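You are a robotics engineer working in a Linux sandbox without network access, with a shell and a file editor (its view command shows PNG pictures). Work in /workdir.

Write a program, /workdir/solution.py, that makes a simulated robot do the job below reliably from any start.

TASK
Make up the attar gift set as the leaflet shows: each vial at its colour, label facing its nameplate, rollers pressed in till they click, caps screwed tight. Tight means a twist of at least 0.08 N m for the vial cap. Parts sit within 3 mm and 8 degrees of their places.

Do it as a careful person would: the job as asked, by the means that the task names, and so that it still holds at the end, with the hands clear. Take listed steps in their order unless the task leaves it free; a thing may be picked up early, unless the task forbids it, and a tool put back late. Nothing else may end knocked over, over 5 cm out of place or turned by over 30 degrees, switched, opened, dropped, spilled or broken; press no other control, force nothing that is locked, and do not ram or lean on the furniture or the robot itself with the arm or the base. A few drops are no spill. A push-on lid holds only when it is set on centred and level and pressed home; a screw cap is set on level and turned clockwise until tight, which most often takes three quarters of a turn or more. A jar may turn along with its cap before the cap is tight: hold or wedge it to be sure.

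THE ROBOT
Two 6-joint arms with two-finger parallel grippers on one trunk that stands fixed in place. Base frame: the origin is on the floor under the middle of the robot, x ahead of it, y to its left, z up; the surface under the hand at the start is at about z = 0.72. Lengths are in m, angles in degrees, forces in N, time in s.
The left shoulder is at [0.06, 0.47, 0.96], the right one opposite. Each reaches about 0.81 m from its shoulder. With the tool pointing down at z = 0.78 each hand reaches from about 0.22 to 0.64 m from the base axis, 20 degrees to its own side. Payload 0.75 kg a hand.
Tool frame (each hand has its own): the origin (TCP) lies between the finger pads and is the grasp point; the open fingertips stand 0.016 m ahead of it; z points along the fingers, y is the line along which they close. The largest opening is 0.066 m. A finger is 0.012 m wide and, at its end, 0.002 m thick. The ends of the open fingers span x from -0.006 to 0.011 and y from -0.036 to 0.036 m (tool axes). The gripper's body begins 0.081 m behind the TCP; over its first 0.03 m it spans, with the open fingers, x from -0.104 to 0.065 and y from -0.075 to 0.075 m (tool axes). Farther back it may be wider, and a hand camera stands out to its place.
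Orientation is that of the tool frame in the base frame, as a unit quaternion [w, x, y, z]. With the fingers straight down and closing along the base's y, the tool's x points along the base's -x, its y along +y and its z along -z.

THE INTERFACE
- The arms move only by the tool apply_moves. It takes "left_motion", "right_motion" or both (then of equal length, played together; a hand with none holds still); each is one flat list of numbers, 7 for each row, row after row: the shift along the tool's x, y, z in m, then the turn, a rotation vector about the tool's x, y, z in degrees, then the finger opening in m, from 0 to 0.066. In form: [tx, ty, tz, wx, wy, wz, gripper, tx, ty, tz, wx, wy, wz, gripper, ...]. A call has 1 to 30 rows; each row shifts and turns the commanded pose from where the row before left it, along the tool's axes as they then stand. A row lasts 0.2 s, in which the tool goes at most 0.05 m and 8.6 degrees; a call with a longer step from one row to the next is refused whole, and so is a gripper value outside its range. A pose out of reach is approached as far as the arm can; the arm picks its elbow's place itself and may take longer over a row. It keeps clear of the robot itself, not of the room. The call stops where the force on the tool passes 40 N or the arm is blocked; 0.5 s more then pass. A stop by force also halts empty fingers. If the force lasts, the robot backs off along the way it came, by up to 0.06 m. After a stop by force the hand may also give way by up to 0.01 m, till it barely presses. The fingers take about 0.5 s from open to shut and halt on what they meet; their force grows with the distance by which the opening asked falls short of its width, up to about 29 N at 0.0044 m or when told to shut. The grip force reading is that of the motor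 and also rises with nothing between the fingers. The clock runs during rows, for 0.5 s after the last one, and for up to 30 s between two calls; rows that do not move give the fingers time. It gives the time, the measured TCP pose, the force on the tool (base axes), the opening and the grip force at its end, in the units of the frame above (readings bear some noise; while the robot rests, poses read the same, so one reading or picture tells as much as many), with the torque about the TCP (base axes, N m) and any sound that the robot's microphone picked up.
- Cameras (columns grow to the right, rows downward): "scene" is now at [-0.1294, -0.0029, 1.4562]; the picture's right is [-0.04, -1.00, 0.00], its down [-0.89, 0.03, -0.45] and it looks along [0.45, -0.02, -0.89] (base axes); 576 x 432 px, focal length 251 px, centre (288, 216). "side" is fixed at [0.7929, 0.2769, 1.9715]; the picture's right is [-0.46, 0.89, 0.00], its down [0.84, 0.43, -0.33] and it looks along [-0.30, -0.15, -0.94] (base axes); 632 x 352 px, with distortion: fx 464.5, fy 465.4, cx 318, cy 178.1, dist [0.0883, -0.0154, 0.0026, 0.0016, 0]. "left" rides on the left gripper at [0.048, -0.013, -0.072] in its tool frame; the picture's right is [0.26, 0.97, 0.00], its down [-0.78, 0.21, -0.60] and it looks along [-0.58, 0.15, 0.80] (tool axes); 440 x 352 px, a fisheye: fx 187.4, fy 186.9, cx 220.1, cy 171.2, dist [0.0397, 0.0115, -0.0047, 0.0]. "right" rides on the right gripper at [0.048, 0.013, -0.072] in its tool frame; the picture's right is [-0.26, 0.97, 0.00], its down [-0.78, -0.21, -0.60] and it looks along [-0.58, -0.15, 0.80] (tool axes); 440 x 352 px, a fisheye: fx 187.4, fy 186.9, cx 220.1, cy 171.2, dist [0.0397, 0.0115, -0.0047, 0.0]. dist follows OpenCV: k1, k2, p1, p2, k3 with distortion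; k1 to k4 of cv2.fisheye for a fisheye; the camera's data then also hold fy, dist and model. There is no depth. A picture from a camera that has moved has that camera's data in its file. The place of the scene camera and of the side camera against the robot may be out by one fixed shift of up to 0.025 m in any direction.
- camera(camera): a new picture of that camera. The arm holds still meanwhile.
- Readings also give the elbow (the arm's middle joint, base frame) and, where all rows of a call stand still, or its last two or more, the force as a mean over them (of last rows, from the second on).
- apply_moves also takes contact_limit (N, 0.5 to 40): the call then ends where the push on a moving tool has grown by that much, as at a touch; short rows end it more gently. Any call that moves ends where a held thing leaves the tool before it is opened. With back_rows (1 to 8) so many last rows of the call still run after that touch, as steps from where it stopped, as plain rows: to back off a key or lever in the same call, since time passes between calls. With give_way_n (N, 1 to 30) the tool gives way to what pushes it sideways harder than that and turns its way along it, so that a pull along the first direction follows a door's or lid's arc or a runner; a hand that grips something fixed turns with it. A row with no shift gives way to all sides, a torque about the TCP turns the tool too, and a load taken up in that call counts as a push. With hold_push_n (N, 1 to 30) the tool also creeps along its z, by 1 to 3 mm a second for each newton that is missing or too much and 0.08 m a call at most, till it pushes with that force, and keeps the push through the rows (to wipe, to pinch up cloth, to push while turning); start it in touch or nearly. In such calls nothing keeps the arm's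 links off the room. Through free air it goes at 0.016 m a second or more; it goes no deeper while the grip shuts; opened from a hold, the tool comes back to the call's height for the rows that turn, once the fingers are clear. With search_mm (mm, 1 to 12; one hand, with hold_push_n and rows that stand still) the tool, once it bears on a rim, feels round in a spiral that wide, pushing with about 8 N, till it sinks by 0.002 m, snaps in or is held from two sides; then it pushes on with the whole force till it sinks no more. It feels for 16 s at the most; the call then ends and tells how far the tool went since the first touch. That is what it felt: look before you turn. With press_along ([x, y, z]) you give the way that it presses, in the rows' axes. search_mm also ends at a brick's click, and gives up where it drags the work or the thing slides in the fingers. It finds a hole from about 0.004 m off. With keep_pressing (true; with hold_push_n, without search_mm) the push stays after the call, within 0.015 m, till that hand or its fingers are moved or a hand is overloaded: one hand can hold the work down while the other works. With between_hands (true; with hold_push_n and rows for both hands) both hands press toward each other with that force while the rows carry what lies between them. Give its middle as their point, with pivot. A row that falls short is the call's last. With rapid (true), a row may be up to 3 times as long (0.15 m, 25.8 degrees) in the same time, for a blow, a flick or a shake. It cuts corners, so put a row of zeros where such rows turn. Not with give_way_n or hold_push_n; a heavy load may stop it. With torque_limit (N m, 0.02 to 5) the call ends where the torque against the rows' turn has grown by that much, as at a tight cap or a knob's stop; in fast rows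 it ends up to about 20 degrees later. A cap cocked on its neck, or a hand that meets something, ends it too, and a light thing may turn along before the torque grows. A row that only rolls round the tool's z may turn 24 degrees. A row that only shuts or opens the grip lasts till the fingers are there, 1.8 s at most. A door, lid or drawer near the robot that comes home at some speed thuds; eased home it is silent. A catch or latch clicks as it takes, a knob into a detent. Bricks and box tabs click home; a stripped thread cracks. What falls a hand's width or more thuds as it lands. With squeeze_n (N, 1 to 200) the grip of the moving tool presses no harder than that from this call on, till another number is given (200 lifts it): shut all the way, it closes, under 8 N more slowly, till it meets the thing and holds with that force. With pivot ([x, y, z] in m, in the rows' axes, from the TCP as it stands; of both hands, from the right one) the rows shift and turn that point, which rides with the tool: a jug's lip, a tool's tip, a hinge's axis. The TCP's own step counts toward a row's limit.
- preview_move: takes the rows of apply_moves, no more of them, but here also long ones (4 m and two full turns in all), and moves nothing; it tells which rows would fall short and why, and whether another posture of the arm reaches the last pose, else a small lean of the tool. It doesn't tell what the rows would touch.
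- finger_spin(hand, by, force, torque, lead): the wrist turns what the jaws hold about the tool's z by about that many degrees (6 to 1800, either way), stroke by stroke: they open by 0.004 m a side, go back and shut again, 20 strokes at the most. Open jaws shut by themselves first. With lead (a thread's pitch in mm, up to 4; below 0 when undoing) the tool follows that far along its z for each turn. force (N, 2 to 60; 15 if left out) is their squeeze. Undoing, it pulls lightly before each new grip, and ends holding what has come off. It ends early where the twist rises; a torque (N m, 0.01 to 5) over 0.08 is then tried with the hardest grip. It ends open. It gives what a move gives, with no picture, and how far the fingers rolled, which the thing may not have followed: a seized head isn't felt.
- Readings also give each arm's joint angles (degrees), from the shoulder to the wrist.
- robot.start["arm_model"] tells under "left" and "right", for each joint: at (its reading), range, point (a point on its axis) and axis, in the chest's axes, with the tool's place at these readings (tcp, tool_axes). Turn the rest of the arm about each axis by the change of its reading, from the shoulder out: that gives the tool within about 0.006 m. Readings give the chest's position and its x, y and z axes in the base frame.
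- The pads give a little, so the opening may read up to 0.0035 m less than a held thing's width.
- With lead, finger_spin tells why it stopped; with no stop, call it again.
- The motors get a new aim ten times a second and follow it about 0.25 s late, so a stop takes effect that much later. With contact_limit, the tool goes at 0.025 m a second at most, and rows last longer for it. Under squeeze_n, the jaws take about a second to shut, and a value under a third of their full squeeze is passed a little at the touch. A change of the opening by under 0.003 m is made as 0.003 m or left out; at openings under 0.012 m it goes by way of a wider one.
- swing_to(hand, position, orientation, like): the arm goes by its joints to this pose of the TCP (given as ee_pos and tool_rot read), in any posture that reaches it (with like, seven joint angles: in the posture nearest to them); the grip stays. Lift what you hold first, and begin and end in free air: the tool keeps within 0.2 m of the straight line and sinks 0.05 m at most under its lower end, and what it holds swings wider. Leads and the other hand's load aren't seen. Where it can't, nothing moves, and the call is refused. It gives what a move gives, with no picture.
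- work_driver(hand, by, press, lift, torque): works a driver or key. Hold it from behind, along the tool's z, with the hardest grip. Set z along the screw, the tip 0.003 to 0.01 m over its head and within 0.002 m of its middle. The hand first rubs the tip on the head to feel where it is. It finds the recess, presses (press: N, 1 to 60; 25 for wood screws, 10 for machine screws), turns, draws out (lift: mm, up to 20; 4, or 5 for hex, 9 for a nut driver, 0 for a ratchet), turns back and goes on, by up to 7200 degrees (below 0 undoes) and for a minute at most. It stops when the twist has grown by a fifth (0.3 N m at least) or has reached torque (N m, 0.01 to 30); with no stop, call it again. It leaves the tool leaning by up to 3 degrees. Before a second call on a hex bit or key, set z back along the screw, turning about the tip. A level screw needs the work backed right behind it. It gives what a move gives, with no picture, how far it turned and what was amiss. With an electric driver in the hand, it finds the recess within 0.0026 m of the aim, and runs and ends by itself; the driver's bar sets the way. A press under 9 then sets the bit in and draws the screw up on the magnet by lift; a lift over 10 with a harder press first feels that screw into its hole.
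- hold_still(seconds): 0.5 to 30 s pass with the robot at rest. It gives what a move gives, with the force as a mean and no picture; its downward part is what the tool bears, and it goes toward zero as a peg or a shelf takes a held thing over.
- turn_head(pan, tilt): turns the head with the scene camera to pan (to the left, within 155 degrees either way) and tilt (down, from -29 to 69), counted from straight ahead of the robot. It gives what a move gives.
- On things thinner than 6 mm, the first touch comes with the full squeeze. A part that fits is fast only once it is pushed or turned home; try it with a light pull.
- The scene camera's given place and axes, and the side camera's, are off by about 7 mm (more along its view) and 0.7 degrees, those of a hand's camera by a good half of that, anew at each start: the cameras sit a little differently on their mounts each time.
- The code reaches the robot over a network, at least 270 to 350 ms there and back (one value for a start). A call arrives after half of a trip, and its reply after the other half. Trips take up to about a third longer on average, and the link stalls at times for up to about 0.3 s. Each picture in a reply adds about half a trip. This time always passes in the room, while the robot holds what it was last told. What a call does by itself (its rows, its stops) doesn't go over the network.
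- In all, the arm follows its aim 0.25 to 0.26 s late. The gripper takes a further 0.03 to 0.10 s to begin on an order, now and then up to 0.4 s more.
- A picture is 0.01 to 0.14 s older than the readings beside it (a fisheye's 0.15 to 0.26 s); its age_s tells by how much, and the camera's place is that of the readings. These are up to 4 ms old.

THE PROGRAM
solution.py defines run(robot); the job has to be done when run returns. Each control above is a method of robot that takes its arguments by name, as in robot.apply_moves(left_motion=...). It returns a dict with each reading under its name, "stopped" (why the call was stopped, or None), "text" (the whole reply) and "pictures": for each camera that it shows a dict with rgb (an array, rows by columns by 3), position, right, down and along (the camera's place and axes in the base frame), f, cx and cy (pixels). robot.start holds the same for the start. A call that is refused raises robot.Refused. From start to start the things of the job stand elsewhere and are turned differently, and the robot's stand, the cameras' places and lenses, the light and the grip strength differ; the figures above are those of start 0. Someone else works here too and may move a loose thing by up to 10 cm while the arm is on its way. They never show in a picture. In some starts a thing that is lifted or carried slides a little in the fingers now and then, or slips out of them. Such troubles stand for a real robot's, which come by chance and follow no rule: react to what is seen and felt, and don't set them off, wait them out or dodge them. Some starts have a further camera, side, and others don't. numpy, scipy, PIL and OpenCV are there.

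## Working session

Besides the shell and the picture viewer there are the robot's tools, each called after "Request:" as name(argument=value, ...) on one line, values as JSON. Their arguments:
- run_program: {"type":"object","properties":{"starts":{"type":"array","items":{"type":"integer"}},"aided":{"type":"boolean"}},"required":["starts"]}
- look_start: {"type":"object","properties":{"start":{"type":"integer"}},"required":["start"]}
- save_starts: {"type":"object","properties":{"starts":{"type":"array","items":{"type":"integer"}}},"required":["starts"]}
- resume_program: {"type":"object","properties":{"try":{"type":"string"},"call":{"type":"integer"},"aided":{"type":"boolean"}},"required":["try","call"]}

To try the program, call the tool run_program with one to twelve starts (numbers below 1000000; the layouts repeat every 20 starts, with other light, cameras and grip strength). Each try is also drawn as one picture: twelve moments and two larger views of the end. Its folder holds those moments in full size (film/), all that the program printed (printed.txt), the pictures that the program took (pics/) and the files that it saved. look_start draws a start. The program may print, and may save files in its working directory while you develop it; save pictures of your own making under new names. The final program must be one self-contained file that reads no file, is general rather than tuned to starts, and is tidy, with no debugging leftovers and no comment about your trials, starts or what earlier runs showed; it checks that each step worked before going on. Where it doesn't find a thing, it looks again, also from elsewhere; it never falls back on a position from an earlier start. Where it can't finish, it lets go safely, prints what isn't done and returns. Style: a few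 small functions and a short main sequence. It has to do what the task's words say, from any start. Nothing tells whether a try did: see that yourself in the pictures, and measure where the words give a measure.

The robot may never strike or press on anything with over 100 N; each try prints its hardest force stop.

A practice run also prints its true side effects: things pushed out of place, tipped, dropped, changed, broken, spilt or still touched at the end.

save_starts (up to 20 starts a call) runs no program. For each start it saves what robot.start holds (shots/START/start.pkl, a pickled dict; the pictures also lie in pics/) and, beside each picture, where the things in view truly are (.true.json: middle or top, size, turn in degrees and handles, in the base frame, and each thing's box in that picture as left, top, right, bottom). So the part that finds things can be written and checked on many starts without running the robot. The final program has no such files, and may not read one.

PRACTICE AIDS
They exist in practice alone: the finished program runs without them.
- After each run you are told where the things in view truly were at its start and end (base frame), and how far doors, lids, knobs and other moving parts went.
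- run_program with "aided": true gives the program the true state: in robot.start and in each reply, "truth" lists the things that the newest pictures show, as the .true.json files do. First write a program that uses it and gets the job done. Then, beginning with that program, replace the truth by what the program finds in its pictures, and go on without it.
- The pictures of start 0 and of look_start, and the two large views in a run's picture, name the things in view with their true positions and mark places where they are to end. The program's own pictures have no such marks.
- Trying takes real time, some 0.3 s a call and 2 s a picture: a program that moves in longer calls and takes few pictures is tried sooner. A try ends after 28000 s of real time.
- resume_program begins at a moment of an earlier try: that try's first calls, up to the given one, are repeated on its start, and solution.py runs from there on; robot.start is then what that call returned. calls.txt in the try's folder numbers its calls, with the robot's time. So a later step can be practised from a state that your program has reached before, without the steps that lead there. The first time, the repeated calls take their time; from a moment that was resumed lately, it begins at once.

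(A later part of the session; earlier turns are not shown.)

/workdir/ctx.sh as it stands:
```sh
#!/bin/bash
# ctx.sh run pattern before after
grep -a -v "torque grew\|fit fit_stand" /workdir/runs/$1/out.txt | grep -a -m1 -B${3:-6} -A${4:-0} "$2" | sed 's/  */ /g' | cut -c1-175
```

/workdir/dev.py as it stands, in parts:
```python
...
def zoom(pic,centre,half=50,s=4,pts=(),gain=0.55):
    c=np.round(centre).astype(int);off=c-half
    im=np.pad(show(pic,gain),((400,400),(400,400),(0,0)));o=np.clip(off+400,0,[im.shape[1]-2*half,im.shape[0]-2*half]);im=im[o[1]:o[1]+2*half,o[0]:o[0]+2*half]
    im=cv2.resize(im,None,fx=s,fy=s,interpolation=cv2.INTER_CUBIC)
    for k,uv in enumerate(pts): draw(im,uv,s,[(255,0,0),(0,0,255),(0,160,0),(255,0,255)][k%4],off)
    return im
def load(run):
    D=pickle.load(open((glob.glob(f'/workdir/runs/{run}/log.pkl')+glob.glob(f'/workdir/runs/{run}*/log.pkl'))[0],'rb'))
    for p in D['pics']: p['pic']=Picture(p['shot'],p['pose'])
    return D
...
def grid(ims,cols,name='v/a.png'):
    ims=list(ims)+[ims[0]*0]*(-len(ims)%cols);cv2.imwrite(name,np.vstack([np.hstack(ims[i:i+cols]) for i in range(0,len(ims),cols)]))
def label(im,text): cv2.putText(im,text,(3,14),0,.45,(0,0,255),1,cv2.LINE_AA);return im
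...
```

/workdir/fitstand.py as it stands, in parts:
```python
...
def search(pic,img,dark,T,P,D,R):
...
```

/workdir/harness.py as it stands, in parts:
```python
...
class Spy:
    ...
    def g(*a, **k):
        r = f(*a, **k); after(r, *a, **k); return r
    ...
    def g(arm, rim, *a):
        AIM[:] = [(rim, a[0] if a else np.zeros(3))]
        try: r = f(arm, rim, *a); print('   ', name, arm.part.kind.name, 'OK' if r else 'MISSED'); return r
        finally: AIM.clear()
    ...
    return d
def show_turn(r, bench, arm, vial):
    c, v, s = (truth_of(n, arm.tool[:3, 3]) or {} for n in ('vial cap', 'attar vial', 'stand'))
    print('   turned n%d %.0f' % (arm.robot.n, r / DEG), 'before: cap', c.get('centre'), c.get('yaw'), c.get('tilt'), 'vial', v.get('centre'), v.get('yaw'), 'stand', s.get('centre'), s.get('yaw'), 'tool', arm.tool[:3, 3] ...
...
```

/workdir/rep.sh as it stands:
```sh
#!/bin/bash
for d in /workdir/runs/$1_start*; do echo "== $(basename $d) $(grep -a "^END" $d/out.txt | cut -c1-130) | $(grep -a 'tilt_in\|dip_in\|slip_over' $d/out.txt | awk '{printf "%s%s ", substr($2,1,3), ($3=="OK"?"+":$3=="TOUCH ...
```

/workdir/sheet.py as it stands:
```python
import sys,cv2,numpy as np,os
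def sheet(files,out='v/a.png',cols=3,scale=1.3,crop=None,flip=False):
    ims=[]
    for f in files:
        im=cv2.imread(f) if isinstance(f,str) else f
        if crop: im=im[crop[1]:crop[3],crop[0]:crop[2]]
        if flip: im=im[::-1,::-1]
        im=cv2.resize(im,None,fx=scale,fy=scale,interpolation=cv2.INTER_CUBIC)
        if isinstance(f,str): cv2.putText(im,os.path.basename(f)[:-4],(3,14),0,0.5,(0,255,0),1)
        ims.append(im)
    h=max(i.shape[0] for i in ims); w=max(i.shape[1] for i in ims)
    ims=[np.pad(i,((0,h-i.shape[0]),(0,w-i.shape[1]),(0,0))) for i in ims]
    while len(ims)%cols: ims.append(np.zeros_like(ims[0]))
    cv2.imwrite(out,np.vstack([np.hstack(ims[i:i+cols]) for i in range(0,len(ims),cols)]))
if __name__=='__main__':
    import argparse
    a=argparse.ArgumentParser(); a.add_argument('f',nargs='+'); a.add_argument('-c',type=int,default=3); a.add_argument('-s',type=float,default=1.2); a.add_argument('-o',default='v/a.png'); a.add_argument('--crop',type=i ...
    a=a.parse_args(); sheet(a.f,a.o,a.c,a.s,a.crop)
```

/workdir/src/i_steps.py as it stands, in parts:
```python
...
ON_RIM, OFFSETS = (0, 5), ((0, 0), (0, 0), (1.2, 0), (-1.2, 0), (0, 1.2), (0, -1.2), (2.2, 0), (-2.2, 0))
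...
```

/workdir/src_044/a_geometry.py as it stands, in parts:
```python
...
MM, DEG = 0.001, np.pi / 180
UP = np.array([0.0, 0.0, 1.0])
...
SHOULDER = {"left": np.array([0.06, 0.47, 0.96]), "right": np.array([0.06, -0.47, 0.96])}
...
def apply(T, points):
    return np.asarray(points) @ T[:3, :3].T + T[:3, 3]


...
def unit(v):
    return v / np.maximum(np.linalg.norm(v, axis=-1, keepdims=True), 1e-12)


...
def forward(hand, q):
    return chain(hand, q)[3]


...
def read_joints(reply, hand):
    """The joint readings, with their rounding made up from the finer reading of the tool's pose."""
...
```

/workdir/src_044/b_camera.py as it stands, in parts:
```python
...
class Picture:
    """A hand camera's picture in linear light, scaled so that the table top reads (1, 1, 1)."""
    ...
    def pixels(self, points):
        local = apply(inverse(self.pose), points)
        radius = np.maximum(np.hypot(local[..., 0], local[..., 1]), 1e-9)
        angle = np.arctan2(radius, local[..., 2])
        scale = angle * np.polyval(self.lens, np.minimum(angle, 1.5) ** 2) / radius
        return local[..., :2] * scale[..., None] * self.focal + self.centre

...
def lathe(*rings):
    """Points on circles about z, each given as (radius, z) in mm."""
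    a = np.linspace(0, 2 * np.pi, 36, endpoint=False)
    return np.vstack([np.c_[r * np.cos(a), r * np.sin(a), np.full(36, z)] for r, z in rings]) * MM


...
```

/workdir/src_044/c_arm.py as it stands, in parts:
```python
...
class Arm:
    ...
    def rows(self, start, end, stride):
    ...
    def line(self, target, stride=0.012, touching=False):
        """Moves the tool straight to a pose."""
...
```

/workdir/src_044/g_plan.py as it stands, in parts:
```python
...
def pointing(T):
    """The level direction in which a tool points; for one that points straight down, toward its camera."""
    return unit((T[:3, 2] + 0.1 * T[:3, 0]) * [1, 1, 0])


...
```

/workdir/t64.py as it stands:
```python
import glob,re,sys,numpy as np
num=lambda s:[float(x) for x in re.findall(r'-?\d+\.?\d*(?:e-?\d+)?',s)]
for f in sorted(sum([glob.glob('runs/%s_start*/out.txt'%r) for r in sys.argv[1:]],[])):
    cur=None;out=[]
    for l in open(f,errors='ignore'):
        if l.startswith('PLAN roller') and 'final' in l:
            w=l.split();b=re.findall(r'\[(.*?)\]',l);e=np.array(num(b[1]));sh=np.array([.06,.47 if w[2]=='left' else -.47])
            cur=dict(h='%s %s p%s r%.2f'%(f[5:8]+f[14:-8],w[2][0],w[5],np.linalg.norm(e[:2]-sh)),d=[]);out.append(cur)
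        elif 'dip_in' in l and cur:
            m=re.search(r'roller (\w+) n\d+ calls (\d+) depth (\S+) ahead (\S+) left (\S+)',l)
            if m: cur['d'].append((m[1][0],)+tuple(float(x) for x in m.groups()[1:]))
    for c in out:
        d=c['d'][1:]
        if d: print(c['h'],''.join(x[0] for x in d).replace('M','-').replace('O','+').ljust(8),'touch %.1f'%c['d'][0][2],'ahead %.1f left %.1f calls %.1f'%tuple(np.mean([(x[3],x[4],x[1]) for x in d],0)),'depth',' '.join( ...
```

Request:
run_program(starts=[50,51,52,53,54,55,56,57,58,59], aided=true)

```text
start 50: the program ran to its end; ended at 1154 s after 527 calls; force stops 0; side effects: none; picture: runs/046_start50/film.png
truly, at the start (base frame, m): attar gift stand middle [0.54, -0.06, 0.732], turned 81.0 degrees; rose attar vial middle [0.412, -0.18, 0.75], turned 143.0 degrees; jasmine attar vial middle [0.475, -0.19, 0.75], turned -48.0 degrees; khus attar vial middle [0.459, -0.086, 0.75], turned -53.0 degrees; roller plug middle [0.299, 0.292, 0.727], turned 50.0 degrees; vial cap middle [0.282, 0.013, 0.731], turned -89.0 degrees; roller plug middle [0.408, 0.138, 0.727], turned -16.0 degrees; vial cap middle [0.363, 0.212, 0.731], turned -74.0 degrees; roller plug middle [0.464, 0.145, 0.727], turned -158.0 degrees; vial cap middle [0.427, 0.362, 0.731], turned -95.0 degrees; new dial middle [0.49, -0.44, 0.727], turned -90.0 degrees; leaflet middle [0.767, 0.114, 0.853], turned -94.0 degrees
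truly, at the end (base frame, m): attar gift stand middle [0.367, -0.034, 0.732], turned 84.0 degrees; rose attar vial middle [0.361, -0.09, 0.758], turned 84.0 degrees; jasmine attar vial middle [0.367, -0.034, 0.758], turned 82.0 degrees; khus attar vial middle [0.373, 0.022, 0.758], turned 85.0 degrees; roller plug middle [0.373, 0.022, 0.791], turned 57.0 degrees; vial cap middle [0.282, 0.013, 0.731], turned -89.0 degrees; roller plug middle [0.361, -0.09, 0.791], turned 67.0 degrees; vial cap middle [0.363, 0.212, 0.731], turned -74.0 degrees; vial cap middle [0.367, -0.034, 0.796], turned -98.0 degrees; leaflet middle [0.767, 0.114, 0.853], turned -94.0 degrees; new dial middle [0.49, -0.44, 0.727], turned -90.0 degrees
4 positional arguments but 5 were given

start 51: the program ran to its end; ended at 1094 s after 503 calls; force stops 0; side effects: none; picture: runs/046_start51/film.png
truly, at the start (base frame, m): attar gift stand middle [0.459, 0.023, 0.732], turned 139.0 degrees; rose attar vial middle [0.354, -0.336, 0.75], turned 138.0 degrees; jasmine attar vial middle [0.524, -0.311, 0.75], turned 30.0 degrees; khus attar vial middle [0.403, -0.157, 0.75], turned -52.0 degrees; roller plug middle [0.31, 0.184, 0.727], turned -55.0 degrees; vial cap middle [0.278, 0.105, 0.731], turned -17.0 degrees; roller plug middle [0.312, 0.299, 0.727], turned 95.0 degrees; vial cap middle [0.329, 0.105, 0.731], turned 104.0 degrees; roller plug middle [0.377, 0.211, 0.727], turned -24.0 degrees; vial cap middle [0.326, 0.253, 0.731], turned 179.0 degrees
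truly, at the end (base frame, m): attar gift stand middle [0.351, -0.041, 0.732], turned 157.0 degrees; rose attar vial middle [0.402, -0.063, 0.758], turned 155.0 degrees; jasmine attar vial middle [0.351, -0.04, 0.758], turned 157.0 degrees; khus attar vial middle [0.3, -0.018, 0.758], turned 157.0 degrees; roller plug middle [0.351, -0.04, 0.791], turned 66.0 degrees; vial cap middle [0.402, -0.063, 0.796], turned -99.0 degrees; vial cap middle [0.329, 0.105, 0.731], turned 104.0 degrees; vial cap middle [0.326, 0.253, 0.731], turned 179.0 degrees; leaflet middle [0.795, 0.102, 0.853], turned -89.0 degrees; new dial middle [0.49, -0.49, 0.727], turned -90.0 degrees
4 positional arguments but 5 were given

start 52: the program ran to its end; ended at 1097 s after 512 calls; force stops 0; side effects: none; picture: runs/046_start52/film.png
truly, at the start (base frame, m): attar gift stand middle [0.503, 0.042, 0.732], turned 12.0 degrees; rose attar vial middle [0.454, -0.263, 0.75], turned -41.0 degrees; jasmine attar vial middle [0.496, -0.193, 0.75], turned 43.0 degrees; khus attar vial middle [0.49, -0.141, 0.75], turned 99.0 degrees; roller plug middle [0.267, 0.223, 0.727], turned 15.0 degrees; vial cap middle [0.308, 0.089, 0.731], turned 110.0 degrees; roller plug middle [0.361, -0.073, 0.727], turned -90.0 degrees; vial cap middle [0.328, 0.177, 0.731], turned -16.0 degrees; roller plug middle [0.487, 0.346, 0.727], turned 135.0 degrees; vial cap middle [0.342, 0.301, 0.731], turned 118.0 degrees
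truly, at the end (base frame, m): attar gift stand middle [0.335, -0.018, 0.732], turned 41.0 degrees; rose attar vial middle [0.293, -0.054, 0.758], turned 41.0 degrees; jasmine attar vial middle [0.335, -0.018, 0.758], turned 39.0 degrees; khus attar vial middle [0.378, 0.018, 0.758], turned 41.0 degrees; roller plug middle [0.378, 0.018, 0.791], turned 42.0 degrees; vial cap middle [0.335, -0.018, 0.796], turned -95.0 degrees; vial cap middle [0.251, 0.133, 0.732], turned 7.0 degrees; roller plug middle [0.293, -0.054, 0.791], turned 56.0 degrees; vial cap middle [0.342, 0.301, 0.731], turned 118.0 degrees; leaflet middle [0.772, 0.042, 0.853], turned -93.0 degrees
4 positional arguments but 5 were given

start 53: the program ran to its end; ended at 1170 s after 530 calls; force stops 0; side effects: none; picture: runs/046_start53/film.png
truly, at the start (base frame, m): attar gift stand middle [0.413, -0.001, 0.732], turned -167.0 degrees; rose attar vial middle [0.359, -0.269, 0.75], turned 7.0 degrees; jasmine attar vial middle [0.545, -0.209, 0.75], turned 0.0 degrees; khus attar vial middle [0.35, -0.098, 0.75], turned -162.0 degrees; roller plug middle [0.433, 0.116, 0.727], turned 94.0 degrees; vial cap middle [0.383, 0.106, 0.731], turned -161.0 degrees; roller plug middle [0.321, 0.169, 0.727], turned 69.0 degrees; vial cap middle [0.275, 0.068, 0.731], turned -84.0 degrees; roller plug middle [0.392, 0.365, 0.727], turned 28.0 degrees; vial cap middle [0.325, 0.275, 0.731], turned 131.0 degrees; leaflet middle [0.724, -0.072, 0.853], turned -89.0 degrees
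truly, at the end (base frame, m): attar gift stand middle [0.381, -0.035, 0.732], turned 149.0 degrees; rose attar vial middle [0.429, -0.065, 0.758], turned 147.0 degrees; jasmine attar vial middle [0.381, -0.035, 0.758], turned 149.0 degrees; khus attar vial middle [0.333, -0.006, 0.758], turned 149.0 degrees; roller plug middle [0.333, -0.006, 0.791], turned 70.0 degrees; vial cap middle [0.383, 0.106, 0.731], turned -161.0 degrees; roller plug middle [0.381, -0.035, 0.791], turned 59.0 degrees; vial cap middle [0.429, -0.065, 0.796], turned -103.0 degrees; vial cap middle [0.325, 0.275, 0.731], turned 131.0 degrees; leaflet middle [0.724, -0.072, 0.853], turned -89.0 degrees; new dial middle [0.49, -0.49, 0.727], turned -90.0 degrees
4 positional arguments but 5 were given

start 54: the program ran to its end; ended at 1190 s after 519 calls; force stops 0; side effects: none; picture: runs/046_start54/film.png
truly, at the start (base frame, m): attar gift stand middle [0.387, 0.004, 0.732], turned 127.0 degrees; rose attar vial middle [0.469, -0.292, 0.75], turned 138.0 degrees; jasmine attar vial middle [0.342, -0.163, 0.75], turned -25.0 degrees; khus attar vial middle [0.35, -0.258, 0.75], turned 105.0 degrees; roller plug middle [0.303, 0.159, 0.727], turned 158.0 degrees; vial cap middle [0.431, 0.14, 0.731], turned -178.0 degrees; roller plug middle [0.629, 0.086, 0.727], turned 4.0 degrees; vial cap middle [0.365, 0.173, 0.731], turned 11.0 degrees; roller plug middle [0.552, 0.26, 0.727], turned 147.0 degrees; vial cap middle [0.326, 0.232, 0.731], turned -71.0 degrees
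truly, at the end (base frame, m): attar gift stand middle [0.341, -0.009, 0.732], turned 127.0 degrees; rose attar vial middle [0.374, -0.055, 0.758], turned 126.0 degrees; jasmine attar vial middle [0.341, -0.008, 0.758], turned 127.0 degrees; khus attar vial middle [0.307, 0.036, 0.758], turned 126.0 degrees; roller plug middle [0.341, -0.008, 0.791], turned 75.0 degrees; vial cap middle [0.431, 0.14, 0.731], turned -178.0 degrees; vial cap middle [0.365, 0.173, 0.731], turned 11.0 degrees; roller plug middle [0.307, 0.036, 0.791], turned 55.0 degrees; vial cap middle [0.374, -0.055, 0.796], turned -6.0 degrees; leaflet middle [0.776, -0.019, 0.853], turned -84.0 degrees
4 positional arguments but 5 were given

start 55: the program ran to its end; ended at 1297 s after 613 calls; force stops 0; side effects: none; picture: runs/046_start55/film.png
truly, at the start (base frame, m): attar gift stand middle [0.435, -0.016, 0.732], turned -107.0 degrees; rose attar vial middle [0.406, -0.178, 0.75], turned 78.0 degrees; jasmine attar vial middle [0.567, -0.165, 0.75], turned 180.0 degrees; khus attar vial middle [0.343, -0.15, 0.75], turned -39.0 degrees; roller plug middle [0.572, -0.038, 0.727], turned -50.0 degrees; vial cap middle [0.374, 0.176, 0.731], turned -53.0 degrees; roller plug middle [0.537, 0.164, 0.727], turned 57.0 degrees; vial cap middle [0.372, 0.346, 0.731], turned -3.0 degrees; roller plug middle [0.561, 0.089, 0.727], turned 19.0 degrees; vial cap middle [0.465, 0.327, 0.731], turned -81.0 degrees; leaflet middle [0.743, 0.021, 0.853], turned -87.0 degrees
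truly, at the end (base frame, m): attar gift stand middle [0.349, -0.029, 0.732], turned -91.0 degrees; rose attar vial middle [0.35, 0.028, 0.758], turned -91.0 degrees; jasmine attar vial middle [0.349, -0.03, 0.758], turned -91.0 degrees; khus attar vial middle [0.349, -0.085, 0.758], turned -91.0 degrees; vial cap middle [0.374, 0.176, 0.731], turned -53.0 degrees; roller plug middle [0.349, -0.03, 0.791], turned 78.0 degrees; vial cap middle [0.372, 0.346, 0.731], turned -3.0 degrees; roller plug middle [0.349, -0.085, 0.791], turned 47.0 degrees; vial cap middle [0.35, 0.028, 0.796], turned -118.0 degrees; new dial middle [0.54, -0.44, 0.727], turned -90.0 degrees; knurled dome nut middle [0.47, -0.69, 0.784], turned -90.0 degrees; minute hand middle [0.489, -0.69, 0.774], turned -90.0 degrees; hour hand middle [0.482, -0.69, 0.765], turned -90.0 degrees; knurled ring nut middle [0.47, -0.69, 0.757], turned -90.0 degrees; stained dial middle [0.47, -0.69, 0.757], turned -90.0 degrees; onyx clock case middle [0.464, -0.69, 0.752], turned -90.0 degrees
4 positional arguments but 5 were given

start 56: the program ran to its end; ended at 1331 s after 601 calls; force stops 0; side effects: none; picture: runs/046_start56/film.png
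truly, at the start (base frame, m): attar gift stand middle [0.447, 0.012, 0.732], turned -91.0 degrees; rose attar vial middle [0.481, -0.28, 0.75], turned -7.0 degrees; jasmine attar vial middle [0.558, -0.109, 0.75], turned -43.0 degrees; khus attar vial middle [0.431, -0.141, 0.75], turned 34.0 degrees; roller plug middle [0.37, -0.059, 0.727], turned 133.0 degrees; vial cap middle [0.338, 0.062, 0.731], turned 37.0 degrees; roller plug middle [0.606, 0.377, 0.727], turned 158.0 degrees; vial cap middle [0.421, 0.152, 0.731], turned 148.0 degrees; roller plug middle [0.524, 0.056, 0.727], turned 137.0 degrees; vial cap middle [0.436, 0.306, 0.731], turned 31.0 degrees; leaflet middle [0.717, 0.007, 0.853], turned -89.0 degrees; new dial middle [0.49, -0.49, 0.727], turned -90.0 degrees
truly, at the end (base frame, m): attar gift stand middle [0.294, -0.085, 0.732], turned -89.0 degrees; rose attar vial middle [0.293, -0.029, 0.758], turned -89.0 degrees; jasmine attar vial middle [0.294, -0.084, 0.758], turned -89.0 degrees; khus attar vial middle [0.295, -0.14, 0.758], turned -89.0 degrees; roller plug middle [0.294, -0.084, 0.791], turned -38.0 degrees; vial cap middle [0.338, 0.062, 0.731], turned 37.0 degrees; roller plug middle [0.295, -0.14, 0.791], turned -11.0 degrees; vial cap middle [0.421, 0.152, 0.731], turned 148.0 degrees; vial cap middle [0.293, -0.029, 0.796], turned -117.0 degrees; leaflet middle [0.717, 0.007, 0.853], turned -89.0 degrees
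4 positional arguments but 5 were given

start 57: the program ran to its end; ended at 1334 s after 605 calls; force stops 0; side effects: none; picture: runs/046_start57/film.png
truly, at the start (base frame, m): attar gift stand middle [0.47, -0.026, 0.732], turned -1.0 degrees; rose attar vial middle [0.562, -0.288, 0.75], turned 98.0 degrees; jasmine attar vial middle [0.601, -0.16, 0.75], turned -107.0 degrees; khus attar vial middle [0.308, -0.116, 0.75], turned 76.0 degrees; roller plug middle [0.462, 0.28, 0.727], turned 106.0 degrees; vial cap middle [0.491, 0.154, 0.731], turned 74.0 degrees; roller plug middle [0.502, 0.304, 0.727], turned 64.0 degrees; vial cap middle [0.357, 0.257, 0.731], turned 111.0 degrees; roller plug middle [0.335, 0.303, 0.727], turned 19.0 degrees; vial cap middle [0.411, 0.192, 0.731], turned 72.0 degrees
truly, at the end (base frame, m): attar gift stand middle [0.368, -0.023, 0.732], turned -88.0 degrees; rose attar vial middle [0.366, 0.033, 0.758], turned -88.0 degrees; jasmine attar vial middle [0.367, -0.024, 0.758], turned -88.0 degrees; khus attar vial middle [0.37, -0.08, 0.758], turned -89.0 degrees; roller plug middle [0.37, -0.08, 0.791], turned 72.0 degrees; vial cap middle [0.491, 0.154, 0.731], turned 74.0 degrees; vial cap middle [0.357, 0.257, 0.731], turned 111.0 degrees; roller plug middle [0.367, -0.024, 0.791], turned 79.0 degrees; vial cap middle [0.366, 0.033, 0.796], turned -95.0 degrees; new dial middle [0.54, -0.49, 0.727], turned -90.0 degrees; knurled dome nut middle [0.47, -0.74, 0.784], turned -90.0 degrees; minute hand middle [0.489, -0.74, 0.774], turned -90.0 degrees; hour hand middle [0.482, -0.74, 0.765], turned -90.0 degrees; knurled ring nut middle [0.47, -0.74, 0.757], turned -90.0 degrees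; stained dial middle [0.47, -0.74, 0.757], turned -90.0 degrees; onyx clock case middle [0.464, -0.74, 0.752], turned -90.0 degrees
4 positional arguments but 5 were given

start 58: the program ran to its end; ended at 1135 s after 514 calls; force stops 0; side effects: none; picture: runs/046_start58/film.png
truly, at the start (base frame, m): attar gift stand middle [0.518, 0.026, 0.732], turned -17.0 degrees; rose attar vial middle [0.377, -0.265, 0.75], turned 137.0 degrees; jasmine attar vial middle [0.512, -0.179, 0.75], turned -121.0 degrees; khus attar vial middle [0.434, -0.071, 0.75], turned -127.0 degrees; roller plug middle [0.392, 0.2, 0.727], turned 152.0 degrees; vial cap middle [0.344, 0.171, 0.731], turned 100.0 degrees; roller plug middle [0.386, 0.141, 0.727], turned 53.0 degrees; vial cap middle [0.618, 0.17, 0.731], turned 144.0 degrees; roller plug middle [0.352, 0.222, 0.727], turned -127.0 degrees; vial cap middle [0.4, 0.349, 0.731], turned 62.0 degrees
truly, at the end (base frame, m): attar gift stand middle [0.35, -0.037, 0.732], turned 72.0 degrees; rose attar vial middle [0.332, -0.09, 0.758], turned 70.0 degrees; jasmine attar vial middle [0.35, -0.037, 0.758], turned 71.0 degrees; khus attar vial middle [0.367, 0.016, 0.758], turned 72.0 degrees; roller plug middle [0.367, 0.016, 0.791], turned 31.0 degrees; vial cap middle [0.344, 0.171, 0.731], turned 100.0 degrees; vial cap middle [0.332, -0.09, 0.796], turned -66.0 degrees; roller plug middle [0.35, -0.037, 0.791], turned 69.0 degrees; vial cap middle [0.4, 0.349, 0.731], turned 62.0 degrees
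4 positional arguments but 5 were given

start 59: the program ran to its end; ended at 1560 s after 718 calls; force stops 0; side effects: none; picture: runs/046_start59/film.png
truly, at the start (base frame, m): attar gift stand middle [0.418, -0.053, 0.732], turned 172.0 degrees; rose attar vial middle [0.384, -0.253, 0.75], turned -148.0 degrees; jasmine attar vial middle [0.585, -0.068, 0.75], turned -6.0 degrees; khus attar vial middle [0.302, -0.146, 0.75], turned 120.0 degrees; roller plug middle [0.281, 0.174, 0.727], turned -141.0 degrees; vial cap middle [0.395, 0.112, 0.731], turned -23.0 degrees; roller plug middle [0.441, 0.055, 0.727], turned -49.0 degrees; vial cap middle [0.395, 0.202, 0.731], turned 172.0 degrees; vial cap middle [0.411, 0.268, 0.731], turned -87.0 degrees; leaflet middle [0.756, -0.009, 0.853], turned -95.0 degrees
truly, at the end (base frame, m): attar gift stand middle [0.348, -0.023, 0.732], turned 147.0 degrees; rose attar vial middle [0.396, -0.053, 0.758], turned 146.0 degrees; jasmine attar vial middle [0.348, -0.022, 0.758], turned 147.0 degrees; khus attar vial middle [0.301, 0.007, 0.758], turned 147.0 degrees; vial cap middle [0.395, 0.112, 0.731], turned -23.0 degrees; roller plug middle [0.348, -0.022, 0.791], turned 90.0 degrees; vial cap middle [0.395, 0.202, 0.731], turned 172.0 degrees; vial cap middle [0.396, -0.053, 0.796], turned -90.0 degrees; leaflet middle [0.765, -0.007, 0.853], turned -93.0 degrees
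4 positional arguments but 5 were given
```

```bash
cd /workdir && sed -i 's/^def show_turn(r, bench, arm, vial):/def show_turn(r, bench, arm, *a):/' harness.py && ./rep.sh 046 | grep -av "positional" ; cat runs/046_start*/out.txt | grep -ao "fit([0-9.]* [0-9]* moved [0-9.]*" | tr -d 'fit(moved' | sort -n | awk '{a[NR]=$0} END {print NR; for(i=1;i<=12;i++) printf "%s | ", a[i]; print ""; print a[int(NR/20)], "|", a[int(NR/2)]}'; cat runs/046_start*/out.txt | grep -ao "fit([0-9.]* [0-9]* moved [0-9.]*" | sort -k4 -n | tail -12 | tr '\n' '|'
```

```text
== 046_start50  | ros+ jas+ khu+ rol. rol+ rol. rol- rol- rol- rol- rol- rol- rol- rol+ rol. rol+ cap+ | turns 
TROUBLE n454 the cap is not where it was seen
== 046_start51  | ros+ jas+ khu+ rol. rol+ rol. rol+ rol. rol+ cap- cap+ | turns 
== 046_start52  | ros+ jas+ khu+ rol. rol+ rol. rol+ rol. rol+ cap+ | turns 
TROUBLE n408 the cap is not where it was seen
== 046_start53  | ros+ jas+ khu+ rol. rol- rol- rol- rol+ rol. rol+ rol. rol+ cap+ | turns 
TROUBLE n357 the stand is not where it was seen
== 046_start54  | ros+ jas+ khu+ rol. rol- rol- rol- rol- rol- rol+ rol. rol+ rol. rol+ cap+ | turns 
== 046_start55  | ros+ khu+ jas+ rol. rol+ rol. rol- rol- rol- rol+ rol. rol+ cap+ | turns 
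TROUBLE n144 the hand was stopped or lost what it held
TROUBLE n349 the roller is not where it was seen
== 046_start56  | ros+ jas+ khu+ rol. rol+ rol. rol+ rol. rol- rol- rol- rol+ cap+ | turns 
TROUBLE n78 the stand is not where it was seen
== 046_start57  | ros+ jas- jas+ khu+ rol. rol+ rol. rol- rol- rol- rol- rol- rol- rol- rol- rol. rol+ rol. rol+ cap+ | turns 
TROUBLE n77 the stand is not where it was seen
TROUBLE n402 the roller does not find the jasmine vial's neck
== 046_start58  | ros+ jas+ khu+ rol. rol+ rol. rol+ rol. rol+ cap+ | turns 
== 046_start59  | khu+ ros+ jas- jas+ rol. rol+ rol. rol+ rol. rol+ cap+ | turns 
TROUBLE n117 the hand was stopped or lost what it held
TROUBLE n169 the jasmine is not where it was seen
TROUBLE n289 the jasmine is not where it was seen
TROUBLE n349 a pose is out of reach
SWEEP roller [ 0.65 -0.21  0.73] shift [-44.22 -66.67   0.  ] right z [ 0.64 -0.04 -0.77]
TROUBLE n564 the roller is not where it was seen
240
0.23 117  7.7 | 0.46 289  21.2 | 0.56 72  2.2 | 0.68 140  0.9 | 0.73 188  0.3 | 0.73 244  0.6 | 0.77 206  1.4 | 0.77 234  1.1 | 0.79 113  0.4 | 0.79 129  2.3 | 0.79 289  0.6 | 0.80 70  1.3 | 
0.80 70  1.3 | 0.95 365  0.6
fit(0.84 274 moved 5.8|fit(0.90 408 moved 5.8|fit(0.86 284 moved 6.0|fit(0.99 114 moved 6.2|fit(0.99 347 moved 6.3|fit(0.82 148 moved 6.5|fit(0.93 193 moved 6.7|fit(0.92 237 moved 6.9|fit(0.81 83 moved 7.3|fit(0.96 133 moved 7.3|fit(0.23 117 moved 7.7|fit(0.46 289 moved 21.2|
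```

```bash
cd /workdir && python t64.py 046 | cut -c4- | grep -- " -[-+]" ; python t64.py 046 | cut -c4- | grep -v -- " -[-+]" | awk '{printf "%s%s%s%s t%s | ",$1,$2,$3,$4,$7}'; echo; ./ctx.sh 046_start53 "TROUBLE n357" 3 4; ./ctx.sh 046_start56 "TROUBLE n78" 5 2;  ./ctx.sh 046_start57 "TROUBLE n77" 5 2
```

```text
50 l p65 r0.59 -------+ touch 0.1 ahead 2.0 left 0.7 calls 5.8 depth 1.0 0.8 0.3 0.2 -0.1 0.7 -0.3 5.3
53 l p65 r0.65 ---+     touch 0.2 ahead 0.9 left 1.4 calls 7.0 depth 0.0 0.2 0.4 4.8
54 l p65 r0.61 -----+   touch 1.4 ahead 1.0 left 1.9 calls 7.3 depth 0.1 0.3 -0.1 -0.2 0.1 5.1
55 l p55 r0.62 ---+     touch -1.6 ahead 1.9 left 0.8 calls 7.8 depth -0.2 -0.9 -0.2 6.5
56 r p55 r0.40 ---+     touch -1.6 ahead 0.5 left 0.0 calls 6.2 depth 0.2 -0.2 -0.6 5.6
57 l p65 r0.61 -------- touch -0.3 ahead 0.8 left 2.5 calls 5.8 depth -0.0 -0.1 0.6 -0.4 0.1 -0.2 -0.4 -0.3
50lp50r0.64 t-0.2 | 50lp55r0.55 t0.2 | 51lp65r0.63 t1.6 | 51lp55r0.59 t1.3 | 51lp55r0.55 t2.9 | 52lp55r0.57 t0.5 | 52rp55r0.53 t-1.7 | 52lp55r0.55 t-0.3 | 53lp65r0.60 t-0.4 | 53lp55r0.55 t-1.5 | 54lp55r0.56 t0.3 | 54lp55r0.49 t-1.5 | 55rp55r0.57 t-0.6 | 55lp65r0.58 t-0.3 | 56rp55r0.50 t-1.3 | 56rp55r0.44 t2.1 | 57lp65r0.54 t-1.2 | 57lp55r0.62 t1.3 | 57lp65r0.57 t-2.4 | 58lp50r0.62 t2.1 | 58lp55r0.59 t3.4 | 58lp55r0.54 t1.5 | 59lp55r0.62 t-0.8 | 59lp65r0.58 t-2.4 | 59lp55r0.53 t-1.4 | 
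 again 0.63 [-0.12 0.72 -0.42]
 held roller n357 est [368.31 20.93 825.81] tilt 1 yaw -137 true-est [-2.31 3.07 0.19] tilt 1 yaw 33.0
 fit(0.56 72 moved 2.2) stand n357 est [379.84 -39.48 732. ] tilt 0 yaw 148 true-est [1.16 4.48 0. ] tilt 0 yaw 149.0
TROUBLE n357 the stand is not where it was seen
Setback: the stand is not where it was seen.
 released roller n367 est [450.06 60.71 727.33] tilt 90 yaw 60 true-est [-3.06 5.29 -0.33] tilt 90 yaw 151.0
 fit(0.96 218 moved 2.9) stand n371 est [381.84 -38.8 732. ] tilt 0 yaw 148 true-est [-0.84 3.8 0. ] tilt 0 yaw 149.0
survey ['cap 1.91 [0.28 0.07]', 'cap 1.90 [0.39 0.1 ]', 'cap 1.70 [0.33 0.27]', 'roller 1.60 [0.45 0.06]']
 fit(0.97 420 moved 0.6) stand n48 est [444.57 11.73 732. ] tilt 0 yaw -91 true-est [2.43 0.27 0. ] tilt 0 yaw -91.0
survey ['cap 1.83 [0.42 0.15]', 'cap 1.77 [0.43 0.31]', 'khus 1.74 [ 0.43 -0.14]', 'cap 1.64 [0.34 0.06]', 'rose 1.55 [ 0.48 -0.28]', 'roller 1.49 [0.52 0.06]', 'roller 1.34 [
PLAN stand left final pitch 8 cost 2.2 [0.44 0.01 0.74] [ 0.3 -0.08 0.74] cam z -0.14 -0.14
 fit(0.98 378 moved 1.2) stand n76 est [444.17 12.84 732. ] tilt 0 yaw -91 true-est [ 2.83 -0.84 0. ] tilt 0 yaw -91.0
 fit(0.46 289 moved 21.2) stand n78 est [444.17 12.84 732. ] tilt 0 yaw -91 true-est [-11.17 -33.84 0. ] tilt 0 yaw -92.0
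TROUBLE n78 the stand is not where it was seen
Setback: the stand is not where it was seen.
 fit(0.97 378 moved 1.8) stand n83 est [429.76 -21.02 732. ] tilt 0 yaw -91 true-est [3.24 0.02 0. ] tilt 0 yaw -92.0
 fit(0.98 351 moved 1.0) stand n48 est [470.58 -25.61 732. ] tilt 0 yaw -1 true-est [-0.58 -0.39 0. ] tilt 0 yaw -1.0
survey ['cap 1.72 [0.41 0.19]', 'cap 1.59 [0.36 0.26]', 'cap 1.57 [0.49 0.16]', 'roller 1.55 [0.46 0.28]', 'roller 1.50 [0.34 0.3 ]', 'roller 1.43 [0.5 0.31]', 'khus 1.42 [ 0.
PLAN stand right final pitch 8 cost 2.1 [ 0.47 -0.03 0.74] [ 0.39 -0.03 0.74] cam z -0.14 -0.14
 fit(0.99 383 moved 0.2) stand n75 est [470.34 -25.66 732. ] tilt 0 yaw -1 true-est [-0.34 -0.34 0. ] tilt 0 yaw -1.0
 fit(0.23 117 moved 7.7) stand n77 est [470.34 -25.66 732. ] tilt 0 yaw -1 true-est [88.66 0.66 0. ] tilt 0 yaw -1.0
TROUBLE n77 the stand is not where it was seen
Setback: the stand is not where it was seen.
 fit(0.99 349 moved 1.2) stand n83 est [559.71 -24.01 732. ] tilt 0 yaw -1 true-est [-0.71 -0.99 0. ] tilt 0 yaw -1.0
```

```bash
cd /workdir && export OMP_NUM_THREADS=1 && cat > t72.py <<'E'
from dev import *
import re
def dips(run):
    """groups of (pic, verdict, n_end, calls, depth, ahead, left)"""
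    D=pickle.load(open(f'runs/{run}/log.pkl','rb'));P={p['n']:p for p in D['pics']};L={c[1]:c for c in D['log']};G=[]
    for l in open(f'runs/{run}/out.txt',errors='ignore'):
        m=re.search(r'axis n(\d+) neck score (\S+)',l)
        if m: n,sc=int(m[1]),float(m[2])
        m=re.search(r'roller (\w+) n(\d+) calls (\d+) depth (\S+) ahead (\S+) left (\S+)',l)
        if m:
            if m[1]=='TOUCH': G.append([])
            G[-1].append(dict(p=P[n],v=m[1][0],n=int(m[2]),calls=int(m[3]),depth=float(m[4]),ahead=float(m[5]),left=float(m[6]),sc=sc))
    return D,P,L,G
if __name__=='__main__':
  ims=[]
  for a in sys.argv[1:]:
    run,k=a.split(':');D,P,L,G=dips(run);g=G[int(k)];h=g[0]['p']['hand'];off=D['cal'][h][0];print(a)
    for i,(d,o) in enumerate(zip(g,(ON_RIM,)+OFFSETS)):
        nxt=min((p for p in D['pics'] if p['n']>d['n']),key=lambda p:p['n']);tip=nxt['held'][:3,3]
        ah=pointing(d['p']['tool']);B=np.array([ah,np.cross(UP,ah),UP])
        pos=lambda n:B@apply(forward(h,read_joints(L[n][4],h)+off),tip)*1e3
        ns=[n for n in range(d['n']-d['calls']+1,d['n']+1)];last=[n for n in ns if len(L[n][3].get(h+'_motion',[]))>70][-1]
        dq=(read_joints(L[d['n']][4],h)-read_joints(L[last][4],h))/DEG
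        print(' ',d['v'],o,'sc',d['sc'],'end+off %.1f %.1f'%(d['ahead']+o[0],d['left']+o[1]),'descent',pos(d['n'])-pos(last),'dq',dq)
    p=g[1]['p'];pic=Picture(p['shot'],p['pose']);T=p['tool']@p['held']
    ims.append(label(zoom(pic,pic.pixels(apply(T,(0,0,.017)))-[0,18],45,5,[pic.pixels(apply(T,lathe((7.2,17),(4.1,0))[::3]))]),a))
  grid(ims,3)
E
python t72.py 046_start57:1 046_start54:0 046_start50:1 046_start53:0 046_start55:1 046_start56:2
```

```text
046_start57:1
  T (0, 5) sc 0.92 end+off 0.9 6.8 descent [ 0.83  2.5  -3.42] dq [ 0.02  0.89 -0.74 -0.72 -0.14  0.78]
  M (0, 0) sc 0.91 end+off 0.6 2.4 descent [ 0.85  2.31 -4.  ] dq [ 0.01  0.95 -0.77 -0.67 -0.12  0.8 ]
  M (0, 0) sc 0.94 end+off 0.6 2.3 descent [ 0.78  2.74 -3.44] dq [ 0.03  0.98 -0.91 -0.69 -0.07  0.51]
  M (1.2, 0) sc 0.94 end+off 2.1 2.2 descent [ 0.87  2.42 -4.97] dq [ 0.01  1.14 -0.94 -0.7  -0.1   0.71]
  M (-1.2, 0) sc 0.94 end+off -0.7 1.5 descent [ 0.64  1.43 -3.66] dq [ 0.02  0.77 -0.42 -0.72 -0.11  0.79]
  M (0, 1.2) sc 0.97 end+off 1.4 4.3 descent [ 0.96  2.59 -3.63] dq [-0.02  0.95 -0.89 -0.61 -0.15  0.6 ]
  M (0, -1.2) sc 0.94 end+off 0.8 2.0 descent [ 0.91  3.24 -5.23] dq [ 0.02  1.36 -1.3  -0.7  -0.04  0.61]
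  M (2.2, 0) sc 0.94 end+off 2.9 2.8 descent [ 0.88  2.52 -3.95] dq [-0.    1.   -0.91 -0.61 -0.11  0.59]
  M (-2.2, 0) sc 0.91 end+off -1.3 2.8 descent [ 0.87  2.56 -3.84] dq [ 0.    0.96 -0.82 -0.71 -0.15  0.5 ]
046_start54:0
  T (0, 5) sc 0.94 end+off 1.6 8.6 descent [ 1.8   3.69 -4.87] dq [ 0.    1.32 -1.09 -1.19 -0.1   1.  ]
  M (0, 0) sc 0.97 end+off 0.7 1.8 descent [ 0.79  1.49 -3.3 ] dq [-0.01  0.69 -0.44 -0.62 -0.1   0.81]
  M (0, 0) sc 1.0 end+off 2.1 2.3 descent [ 1.28  2.42 -4.62] dq [-0.03  1.05 -0.85 -0.71 -0.1   0.91]
  M (1.2, 0) sc 0.97 end+off 3.5 1.9 descent [ 1.5   2.32 -4.63] dq [-0.04  1.12 -0.91 -0.8  -0.03  0.61]
  M (-1.2, 0) sc 0.97 end+off -0.3 2.6 descent [ 1.05  2.58 -4.05] dq [-0.    1.03 -0.89 -0.71 -0.02  0.89]
  M (0, 1.2) sc 1.0 end+off 0.7 3.6 descent [ 0.65  1.82 -3.39] dq [ 0.02  0.81 -0.59 -0.68  0.    0.8 ]
  O (0, -1.2) sc 1.0 end+off -0.9 -1.0 descent [-0.04  0.18 -7.98] dq [ 0.02  1.18 -0.62 -0.31  0.    0.6 ]
046_start50:1
  T (0, 5) sc 0.97 end+off 2.4 6.6 descent [ 2.17  1.47 -4.08] dq [-0.    1.16 -0.75 -1.09  0.59  1.1 ]
  M (0, 0) sc 0.94 end+off 1.7 0.5 descent [ 1.81  0.74 -5.04] dq [-0.03  1.2  -0.7  -0.89  0.6   1.11]
  M (0, 0) sc 1.0 end+off 2.4 0.0 descent [ 2.5   0.11 -4.18] dq [-0.15  1.06 -0.72 -0.71  0.47  0.8 ]
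  M (1.2, 0) sc 0.97 end+off 3.9 0.0 descent [ 2.46  0.1  -5.06] dq [-0.13  1.27 -0.77 -0.88  0.68  1.3 ]
  M (-1.2, 0) sc 0.94 end+off 1.1 2.1 descent [ 1.83  1.21 -4.25] dq [-0.02  1.17 -0.79 -0.79  0.62  1.01]
  M (0, 1.2) sc 0.88 end+off 1.5 2.8 descent [ 1.69  1.57 -4.19] dq [-0.02  1.11 -0.72 -0.9   0.5   1.  ]
  M (0, -1.2) sc 0.84 end+off 2.2 -0.3 descent [ 1.96  0.17 -5.54] dq [-0.07  1.35 -0.79 -0.81  0.77  1.1 ]
  M (2.2, 0) sc 1.0 end+off 4.6 0.6 descent [ 2.53  0.7  -5.15] dq [-0.07  1.41 -1.02 -0.71  0.79  0.81]
  O (-2.2, 0) sc 0.97 end+off -1.7 0.1 descent [ 0.23 -0.08 -9.87] dq [ 0.01  1.58 -0.71 -0.51  0.41  1.  ]
046_start53:0
  T (0, 5) sc 0.87 end+off 0.6 6.0 descent [ 0.96  1.35 -4.94] dq [ 0.    1.03 -0.78 -0.69 -0.07  0.71]
  M (0, 0) sc 0.97 end+off 1.1 3.0 descent [ 1.07  2.11 -3.01] dq [ 0.01  0.93 -0.97 -0.59 -0.01  0.5 ]
  M (0, 0) sc 0.94 end+off 1.2 2.8 descent [ 1.21  2.59 -4.64] dq [ 0.    1.2  -1.2  -0.62 -0.1   0.69]
  M (1.2, 0) sc 0.85 end+off 2.4 0.5 descent [ 1.1   1.25 -5.3 ] dq [-0.02  1.12 -0.82 -0.8  -0.02  0.82]
  O (-1.2, 0) sc 0.91 end+off -1.0 -0.6 descent [-0.02 -0.48 -9.89] dq [-0.    1.37 -0.76 -0.27 -0.    0.51]
046_start55:1
  T (0, 5) sc 0.93 end+off 1.8 6.7 descent [ 1.76  1.7  -1.42] dq [-0.    0.56 -0.42 -0.9  -0.16  0.7 ]
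  M (0, 0) sc 0.95 end+off 1.7 1.7 descent [ 1.88  1.3  -3.4 ] dq [-0.02  0.83 -0.57 -0.88 -0.09  0.6 ]
  M (0, 0) sc 0.98 end+off 2.8 1.3 descent [ 2.59  1.29 -3.24] dq [-0.07  0.86 -0.6  -0.99 -0.12  0.71]
  M (1.2, 0) sc 0.95 end+off 4.0 0.9 descent [ 2.52  1.03 -3.77] dq [-0.1   0.83 -0.5  -0.89 -0.22  0.6 ]
  O (-1.2, 0) sc 0.95 end+off -0.9 -0.9 descent [ 0.07 -0.76 -9.33] dq [-0.02  1.05 -0.17 -0.39 -0.31  0.7 ]
046_start56:2
  T (0, 5) sc 0.93 end+off -0.1 4.7 descent [ 0.08 -0.32 -1.92] dq [-0.1   0.33 -0.07  0.28 -0.09 -0.1 ]
  M (0, 0) sc 0.93 end+off 1.1 0.0 descent [-0.32 -0.48 -3.88] dq [-0.11  0.46 -0.03  0.21 -0.46 -0.4 ]
  M (0, 0) sc 0.93 end+off 0.5 0.2 descent [ 0.51  0.24 -3.66] dq [-0.15  0.55  0.    0.32 -0.17 -0.11]
  M (1.2, 0) sc 0.93 end+off 0.9 -0.2 descent [-0.1  -0.18 -3.38] dq [-0.19  0.53 -0.08  0.38 -0.2  -0.2 ]
  O (-1.2, 0) sc 0.9 end+off -0.4 0.0 descent [ 0.89  0.31 -9.8 ] dq [ 0.02  1.09  0.01 -0.05 -0.88 -0.49]
```

View /workdir/v/a.png

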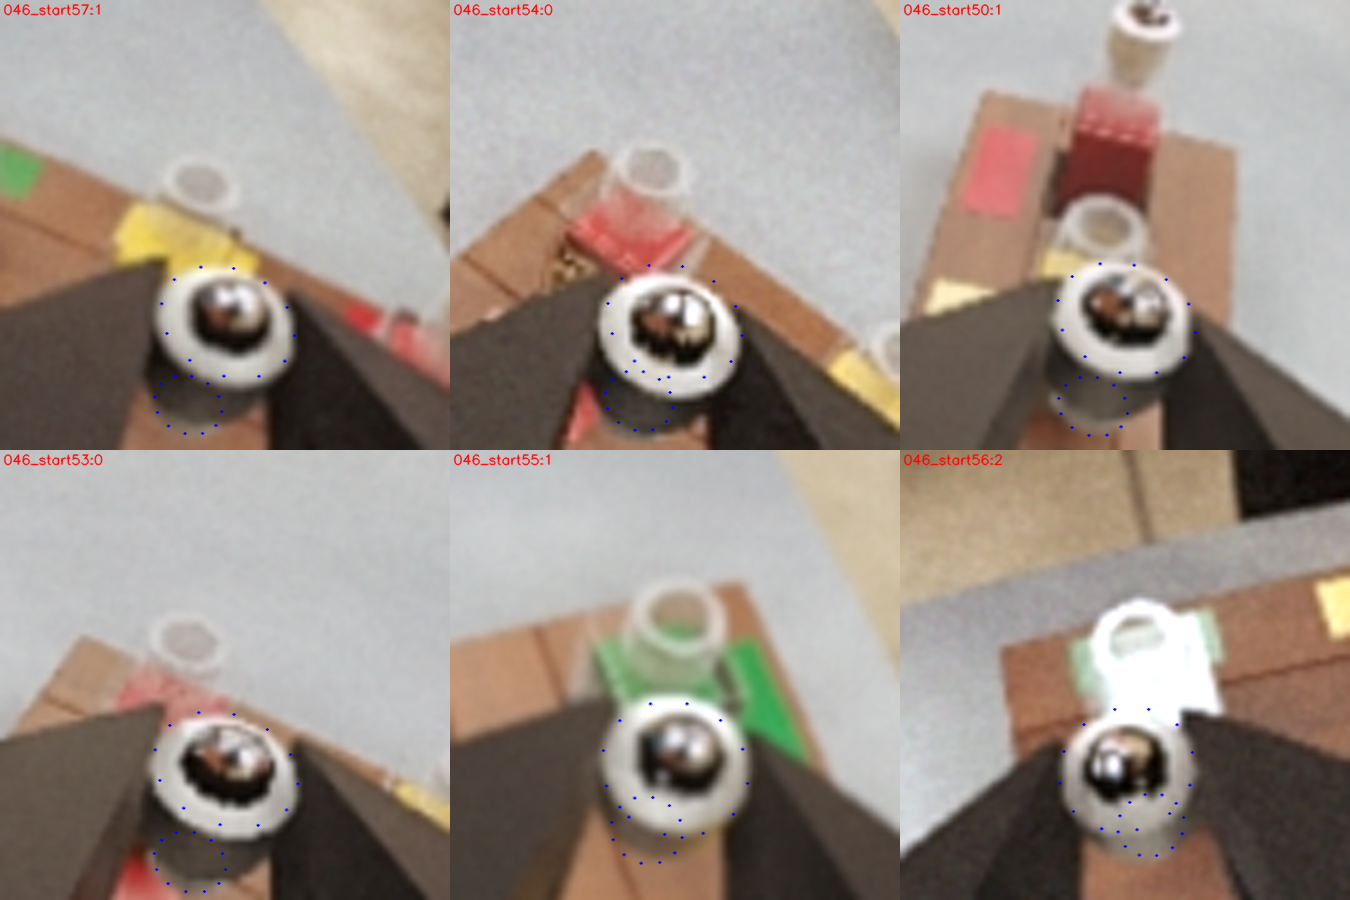

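```bash
cd /workdir && export OMP_NUM_THREADS=1 && cat > t73.py <<'E'
from t72 import *
R=[];E=[]
for run in sorted(os.path.basename(os.path.dirname(f)) for r in sys.argv[1:] for f in glob.glob(f'runs/{r}_*/log.pkl')):
    D,P,L,G=dips(run)
    for g in G:
        h=g[0]['p']['hand'];off=D['cal'][h][0];rows=[]
        for i,(d,o) in enumerate(zip(g,(ON_RIM,)+OFFSETS)):
            nxt=[p for p in D['pics'] if p['n']>d['n']];tip=(nxt[0] if nxt else d['p'])['held'][:3,3]
            ah=pointing(d['p']['tool']);B=np.array([ah,np.cross(UP,ah),UP])
            pos=lambda n:B@apply(forward(h,read_joints(L[n][4],h)+off),tip)*1e3
            ns=[n for n in range(d['n']-d['calls']+1,d['n']+1)];last=[n for n in ns if len(L[n][3].get(h+'_motion',[]))>70][-1]
            end=np.array([d['ahead']+o[0],d['left']+o[1]]);desc=(pos(d['n'])-pos(last))[:2]
            rows.append((d['v'],end-desc,end,desc))
        if len(rows)<2: continue
        out=(B@unit((g[0]['p']['tool'][:3,3]+.05*ah-SHOULDER[h])*[1,1,0]))[:2];s=rows[0][3]
        F=np.array([out,[-out[1],out[0]]])
        if rows[-1][0]=='O':
            E.append([*(F@s),*(F@rows[-1][2]),*rows[-1][2],h=='left'])
        for v,a,e,de in rows[1:]: R.append([v=='O',*(F@a),*(F@de),*(F@(a-rows[-1][2]) if rows[-1][0]=='O' else (np.nan,np.nan))])
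E=np.array(E);R=np.array(R);print(len(E),'touch slide out/side, final out/side, final ahead/left');print(E.mean(0),E.std(0));print('right',E[E[:,6]==0].mean(0));print('corr',np.corrcoef(E[:,0],E[:,2])[0,1])
ok=R[:,0]>0;print('OK descent out',np.sort(R[ok,3]).round(1));print('final out',np.sort(E[:,2]).round(1));print('final side',np.sort(E[:,3]).round(1))
im=np.full((500,500,3),255,np.uint8)
for k in range(-4,5): cv2.line(im,(250+50*k,0),(250+50*k,500),(220,)*3);cv2.line(im,(0,250+50*k),(500,250+50*k),(220,)*3)
cv2.circle(im,(250,250),55,(0,0,0))
for r in R:
    if np.isfinite(r[5]): cv2.circle(im,(int(250+50*r[5]),int(250-50*r[6])),4,(0,160,0) if r[0] else (0,0,255),-1)
cv2.imwrite('v/a.png',im)
E
python t73.py 046 041 042
```

```text
32 touch slide out/side, final out/side, final ahead/left
[ 2.03 -0.15 -0.61 -0.22 -0.02 -0.5   0.81] [1.04 0.45 0.65 0.53 0.61 0.71 0.39]
right [ 1.85  0.1  -0.33  0.19  0.05  0.42  0.  ]
corr 0.282828627469925
OK descent out [-1.3 -1.3 -1.3 -1.  -0.9 -0.9 -0.9 -0.8 -0.8 -0.8 -0.8 -0.7 -0.6 -0.6 -0.6 -0.5 -0.4 -0.4 -0.2 -0.2 -0.2 -0.2 -0.  -0.   0.   0.1  0.1  0.1  0.2  0.3  0.5  0.7]
final out [-1.9 -1.6 -1.4 -1.3 -1.3 -1.3 -1.3 -1.2 -1.1 -1.1 -1.  -0.9 -0.9 -0.9 -0.8 -0.7 -0.7 -0.5 -0.5 -0.4 -0.4 -0.2 -0.1 -0.1 -0.1  0.   0.1  0.2  0.2  0.2  0.5  0.7]
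final side [-1.1 -1.  -0.8 -0.8 -0.7 -0.7 -0.7 -0.6 -0.6 -0.5 -0.5 -0.4 -0.4 -0.4 -0.4 -0.3 -0.3 -0.3 -0.3 -0.2 -0.1 -0.1 -0.1 -0.   0.   0.1  0.2  0.3  0.4  0.9  1.   1.1]
```

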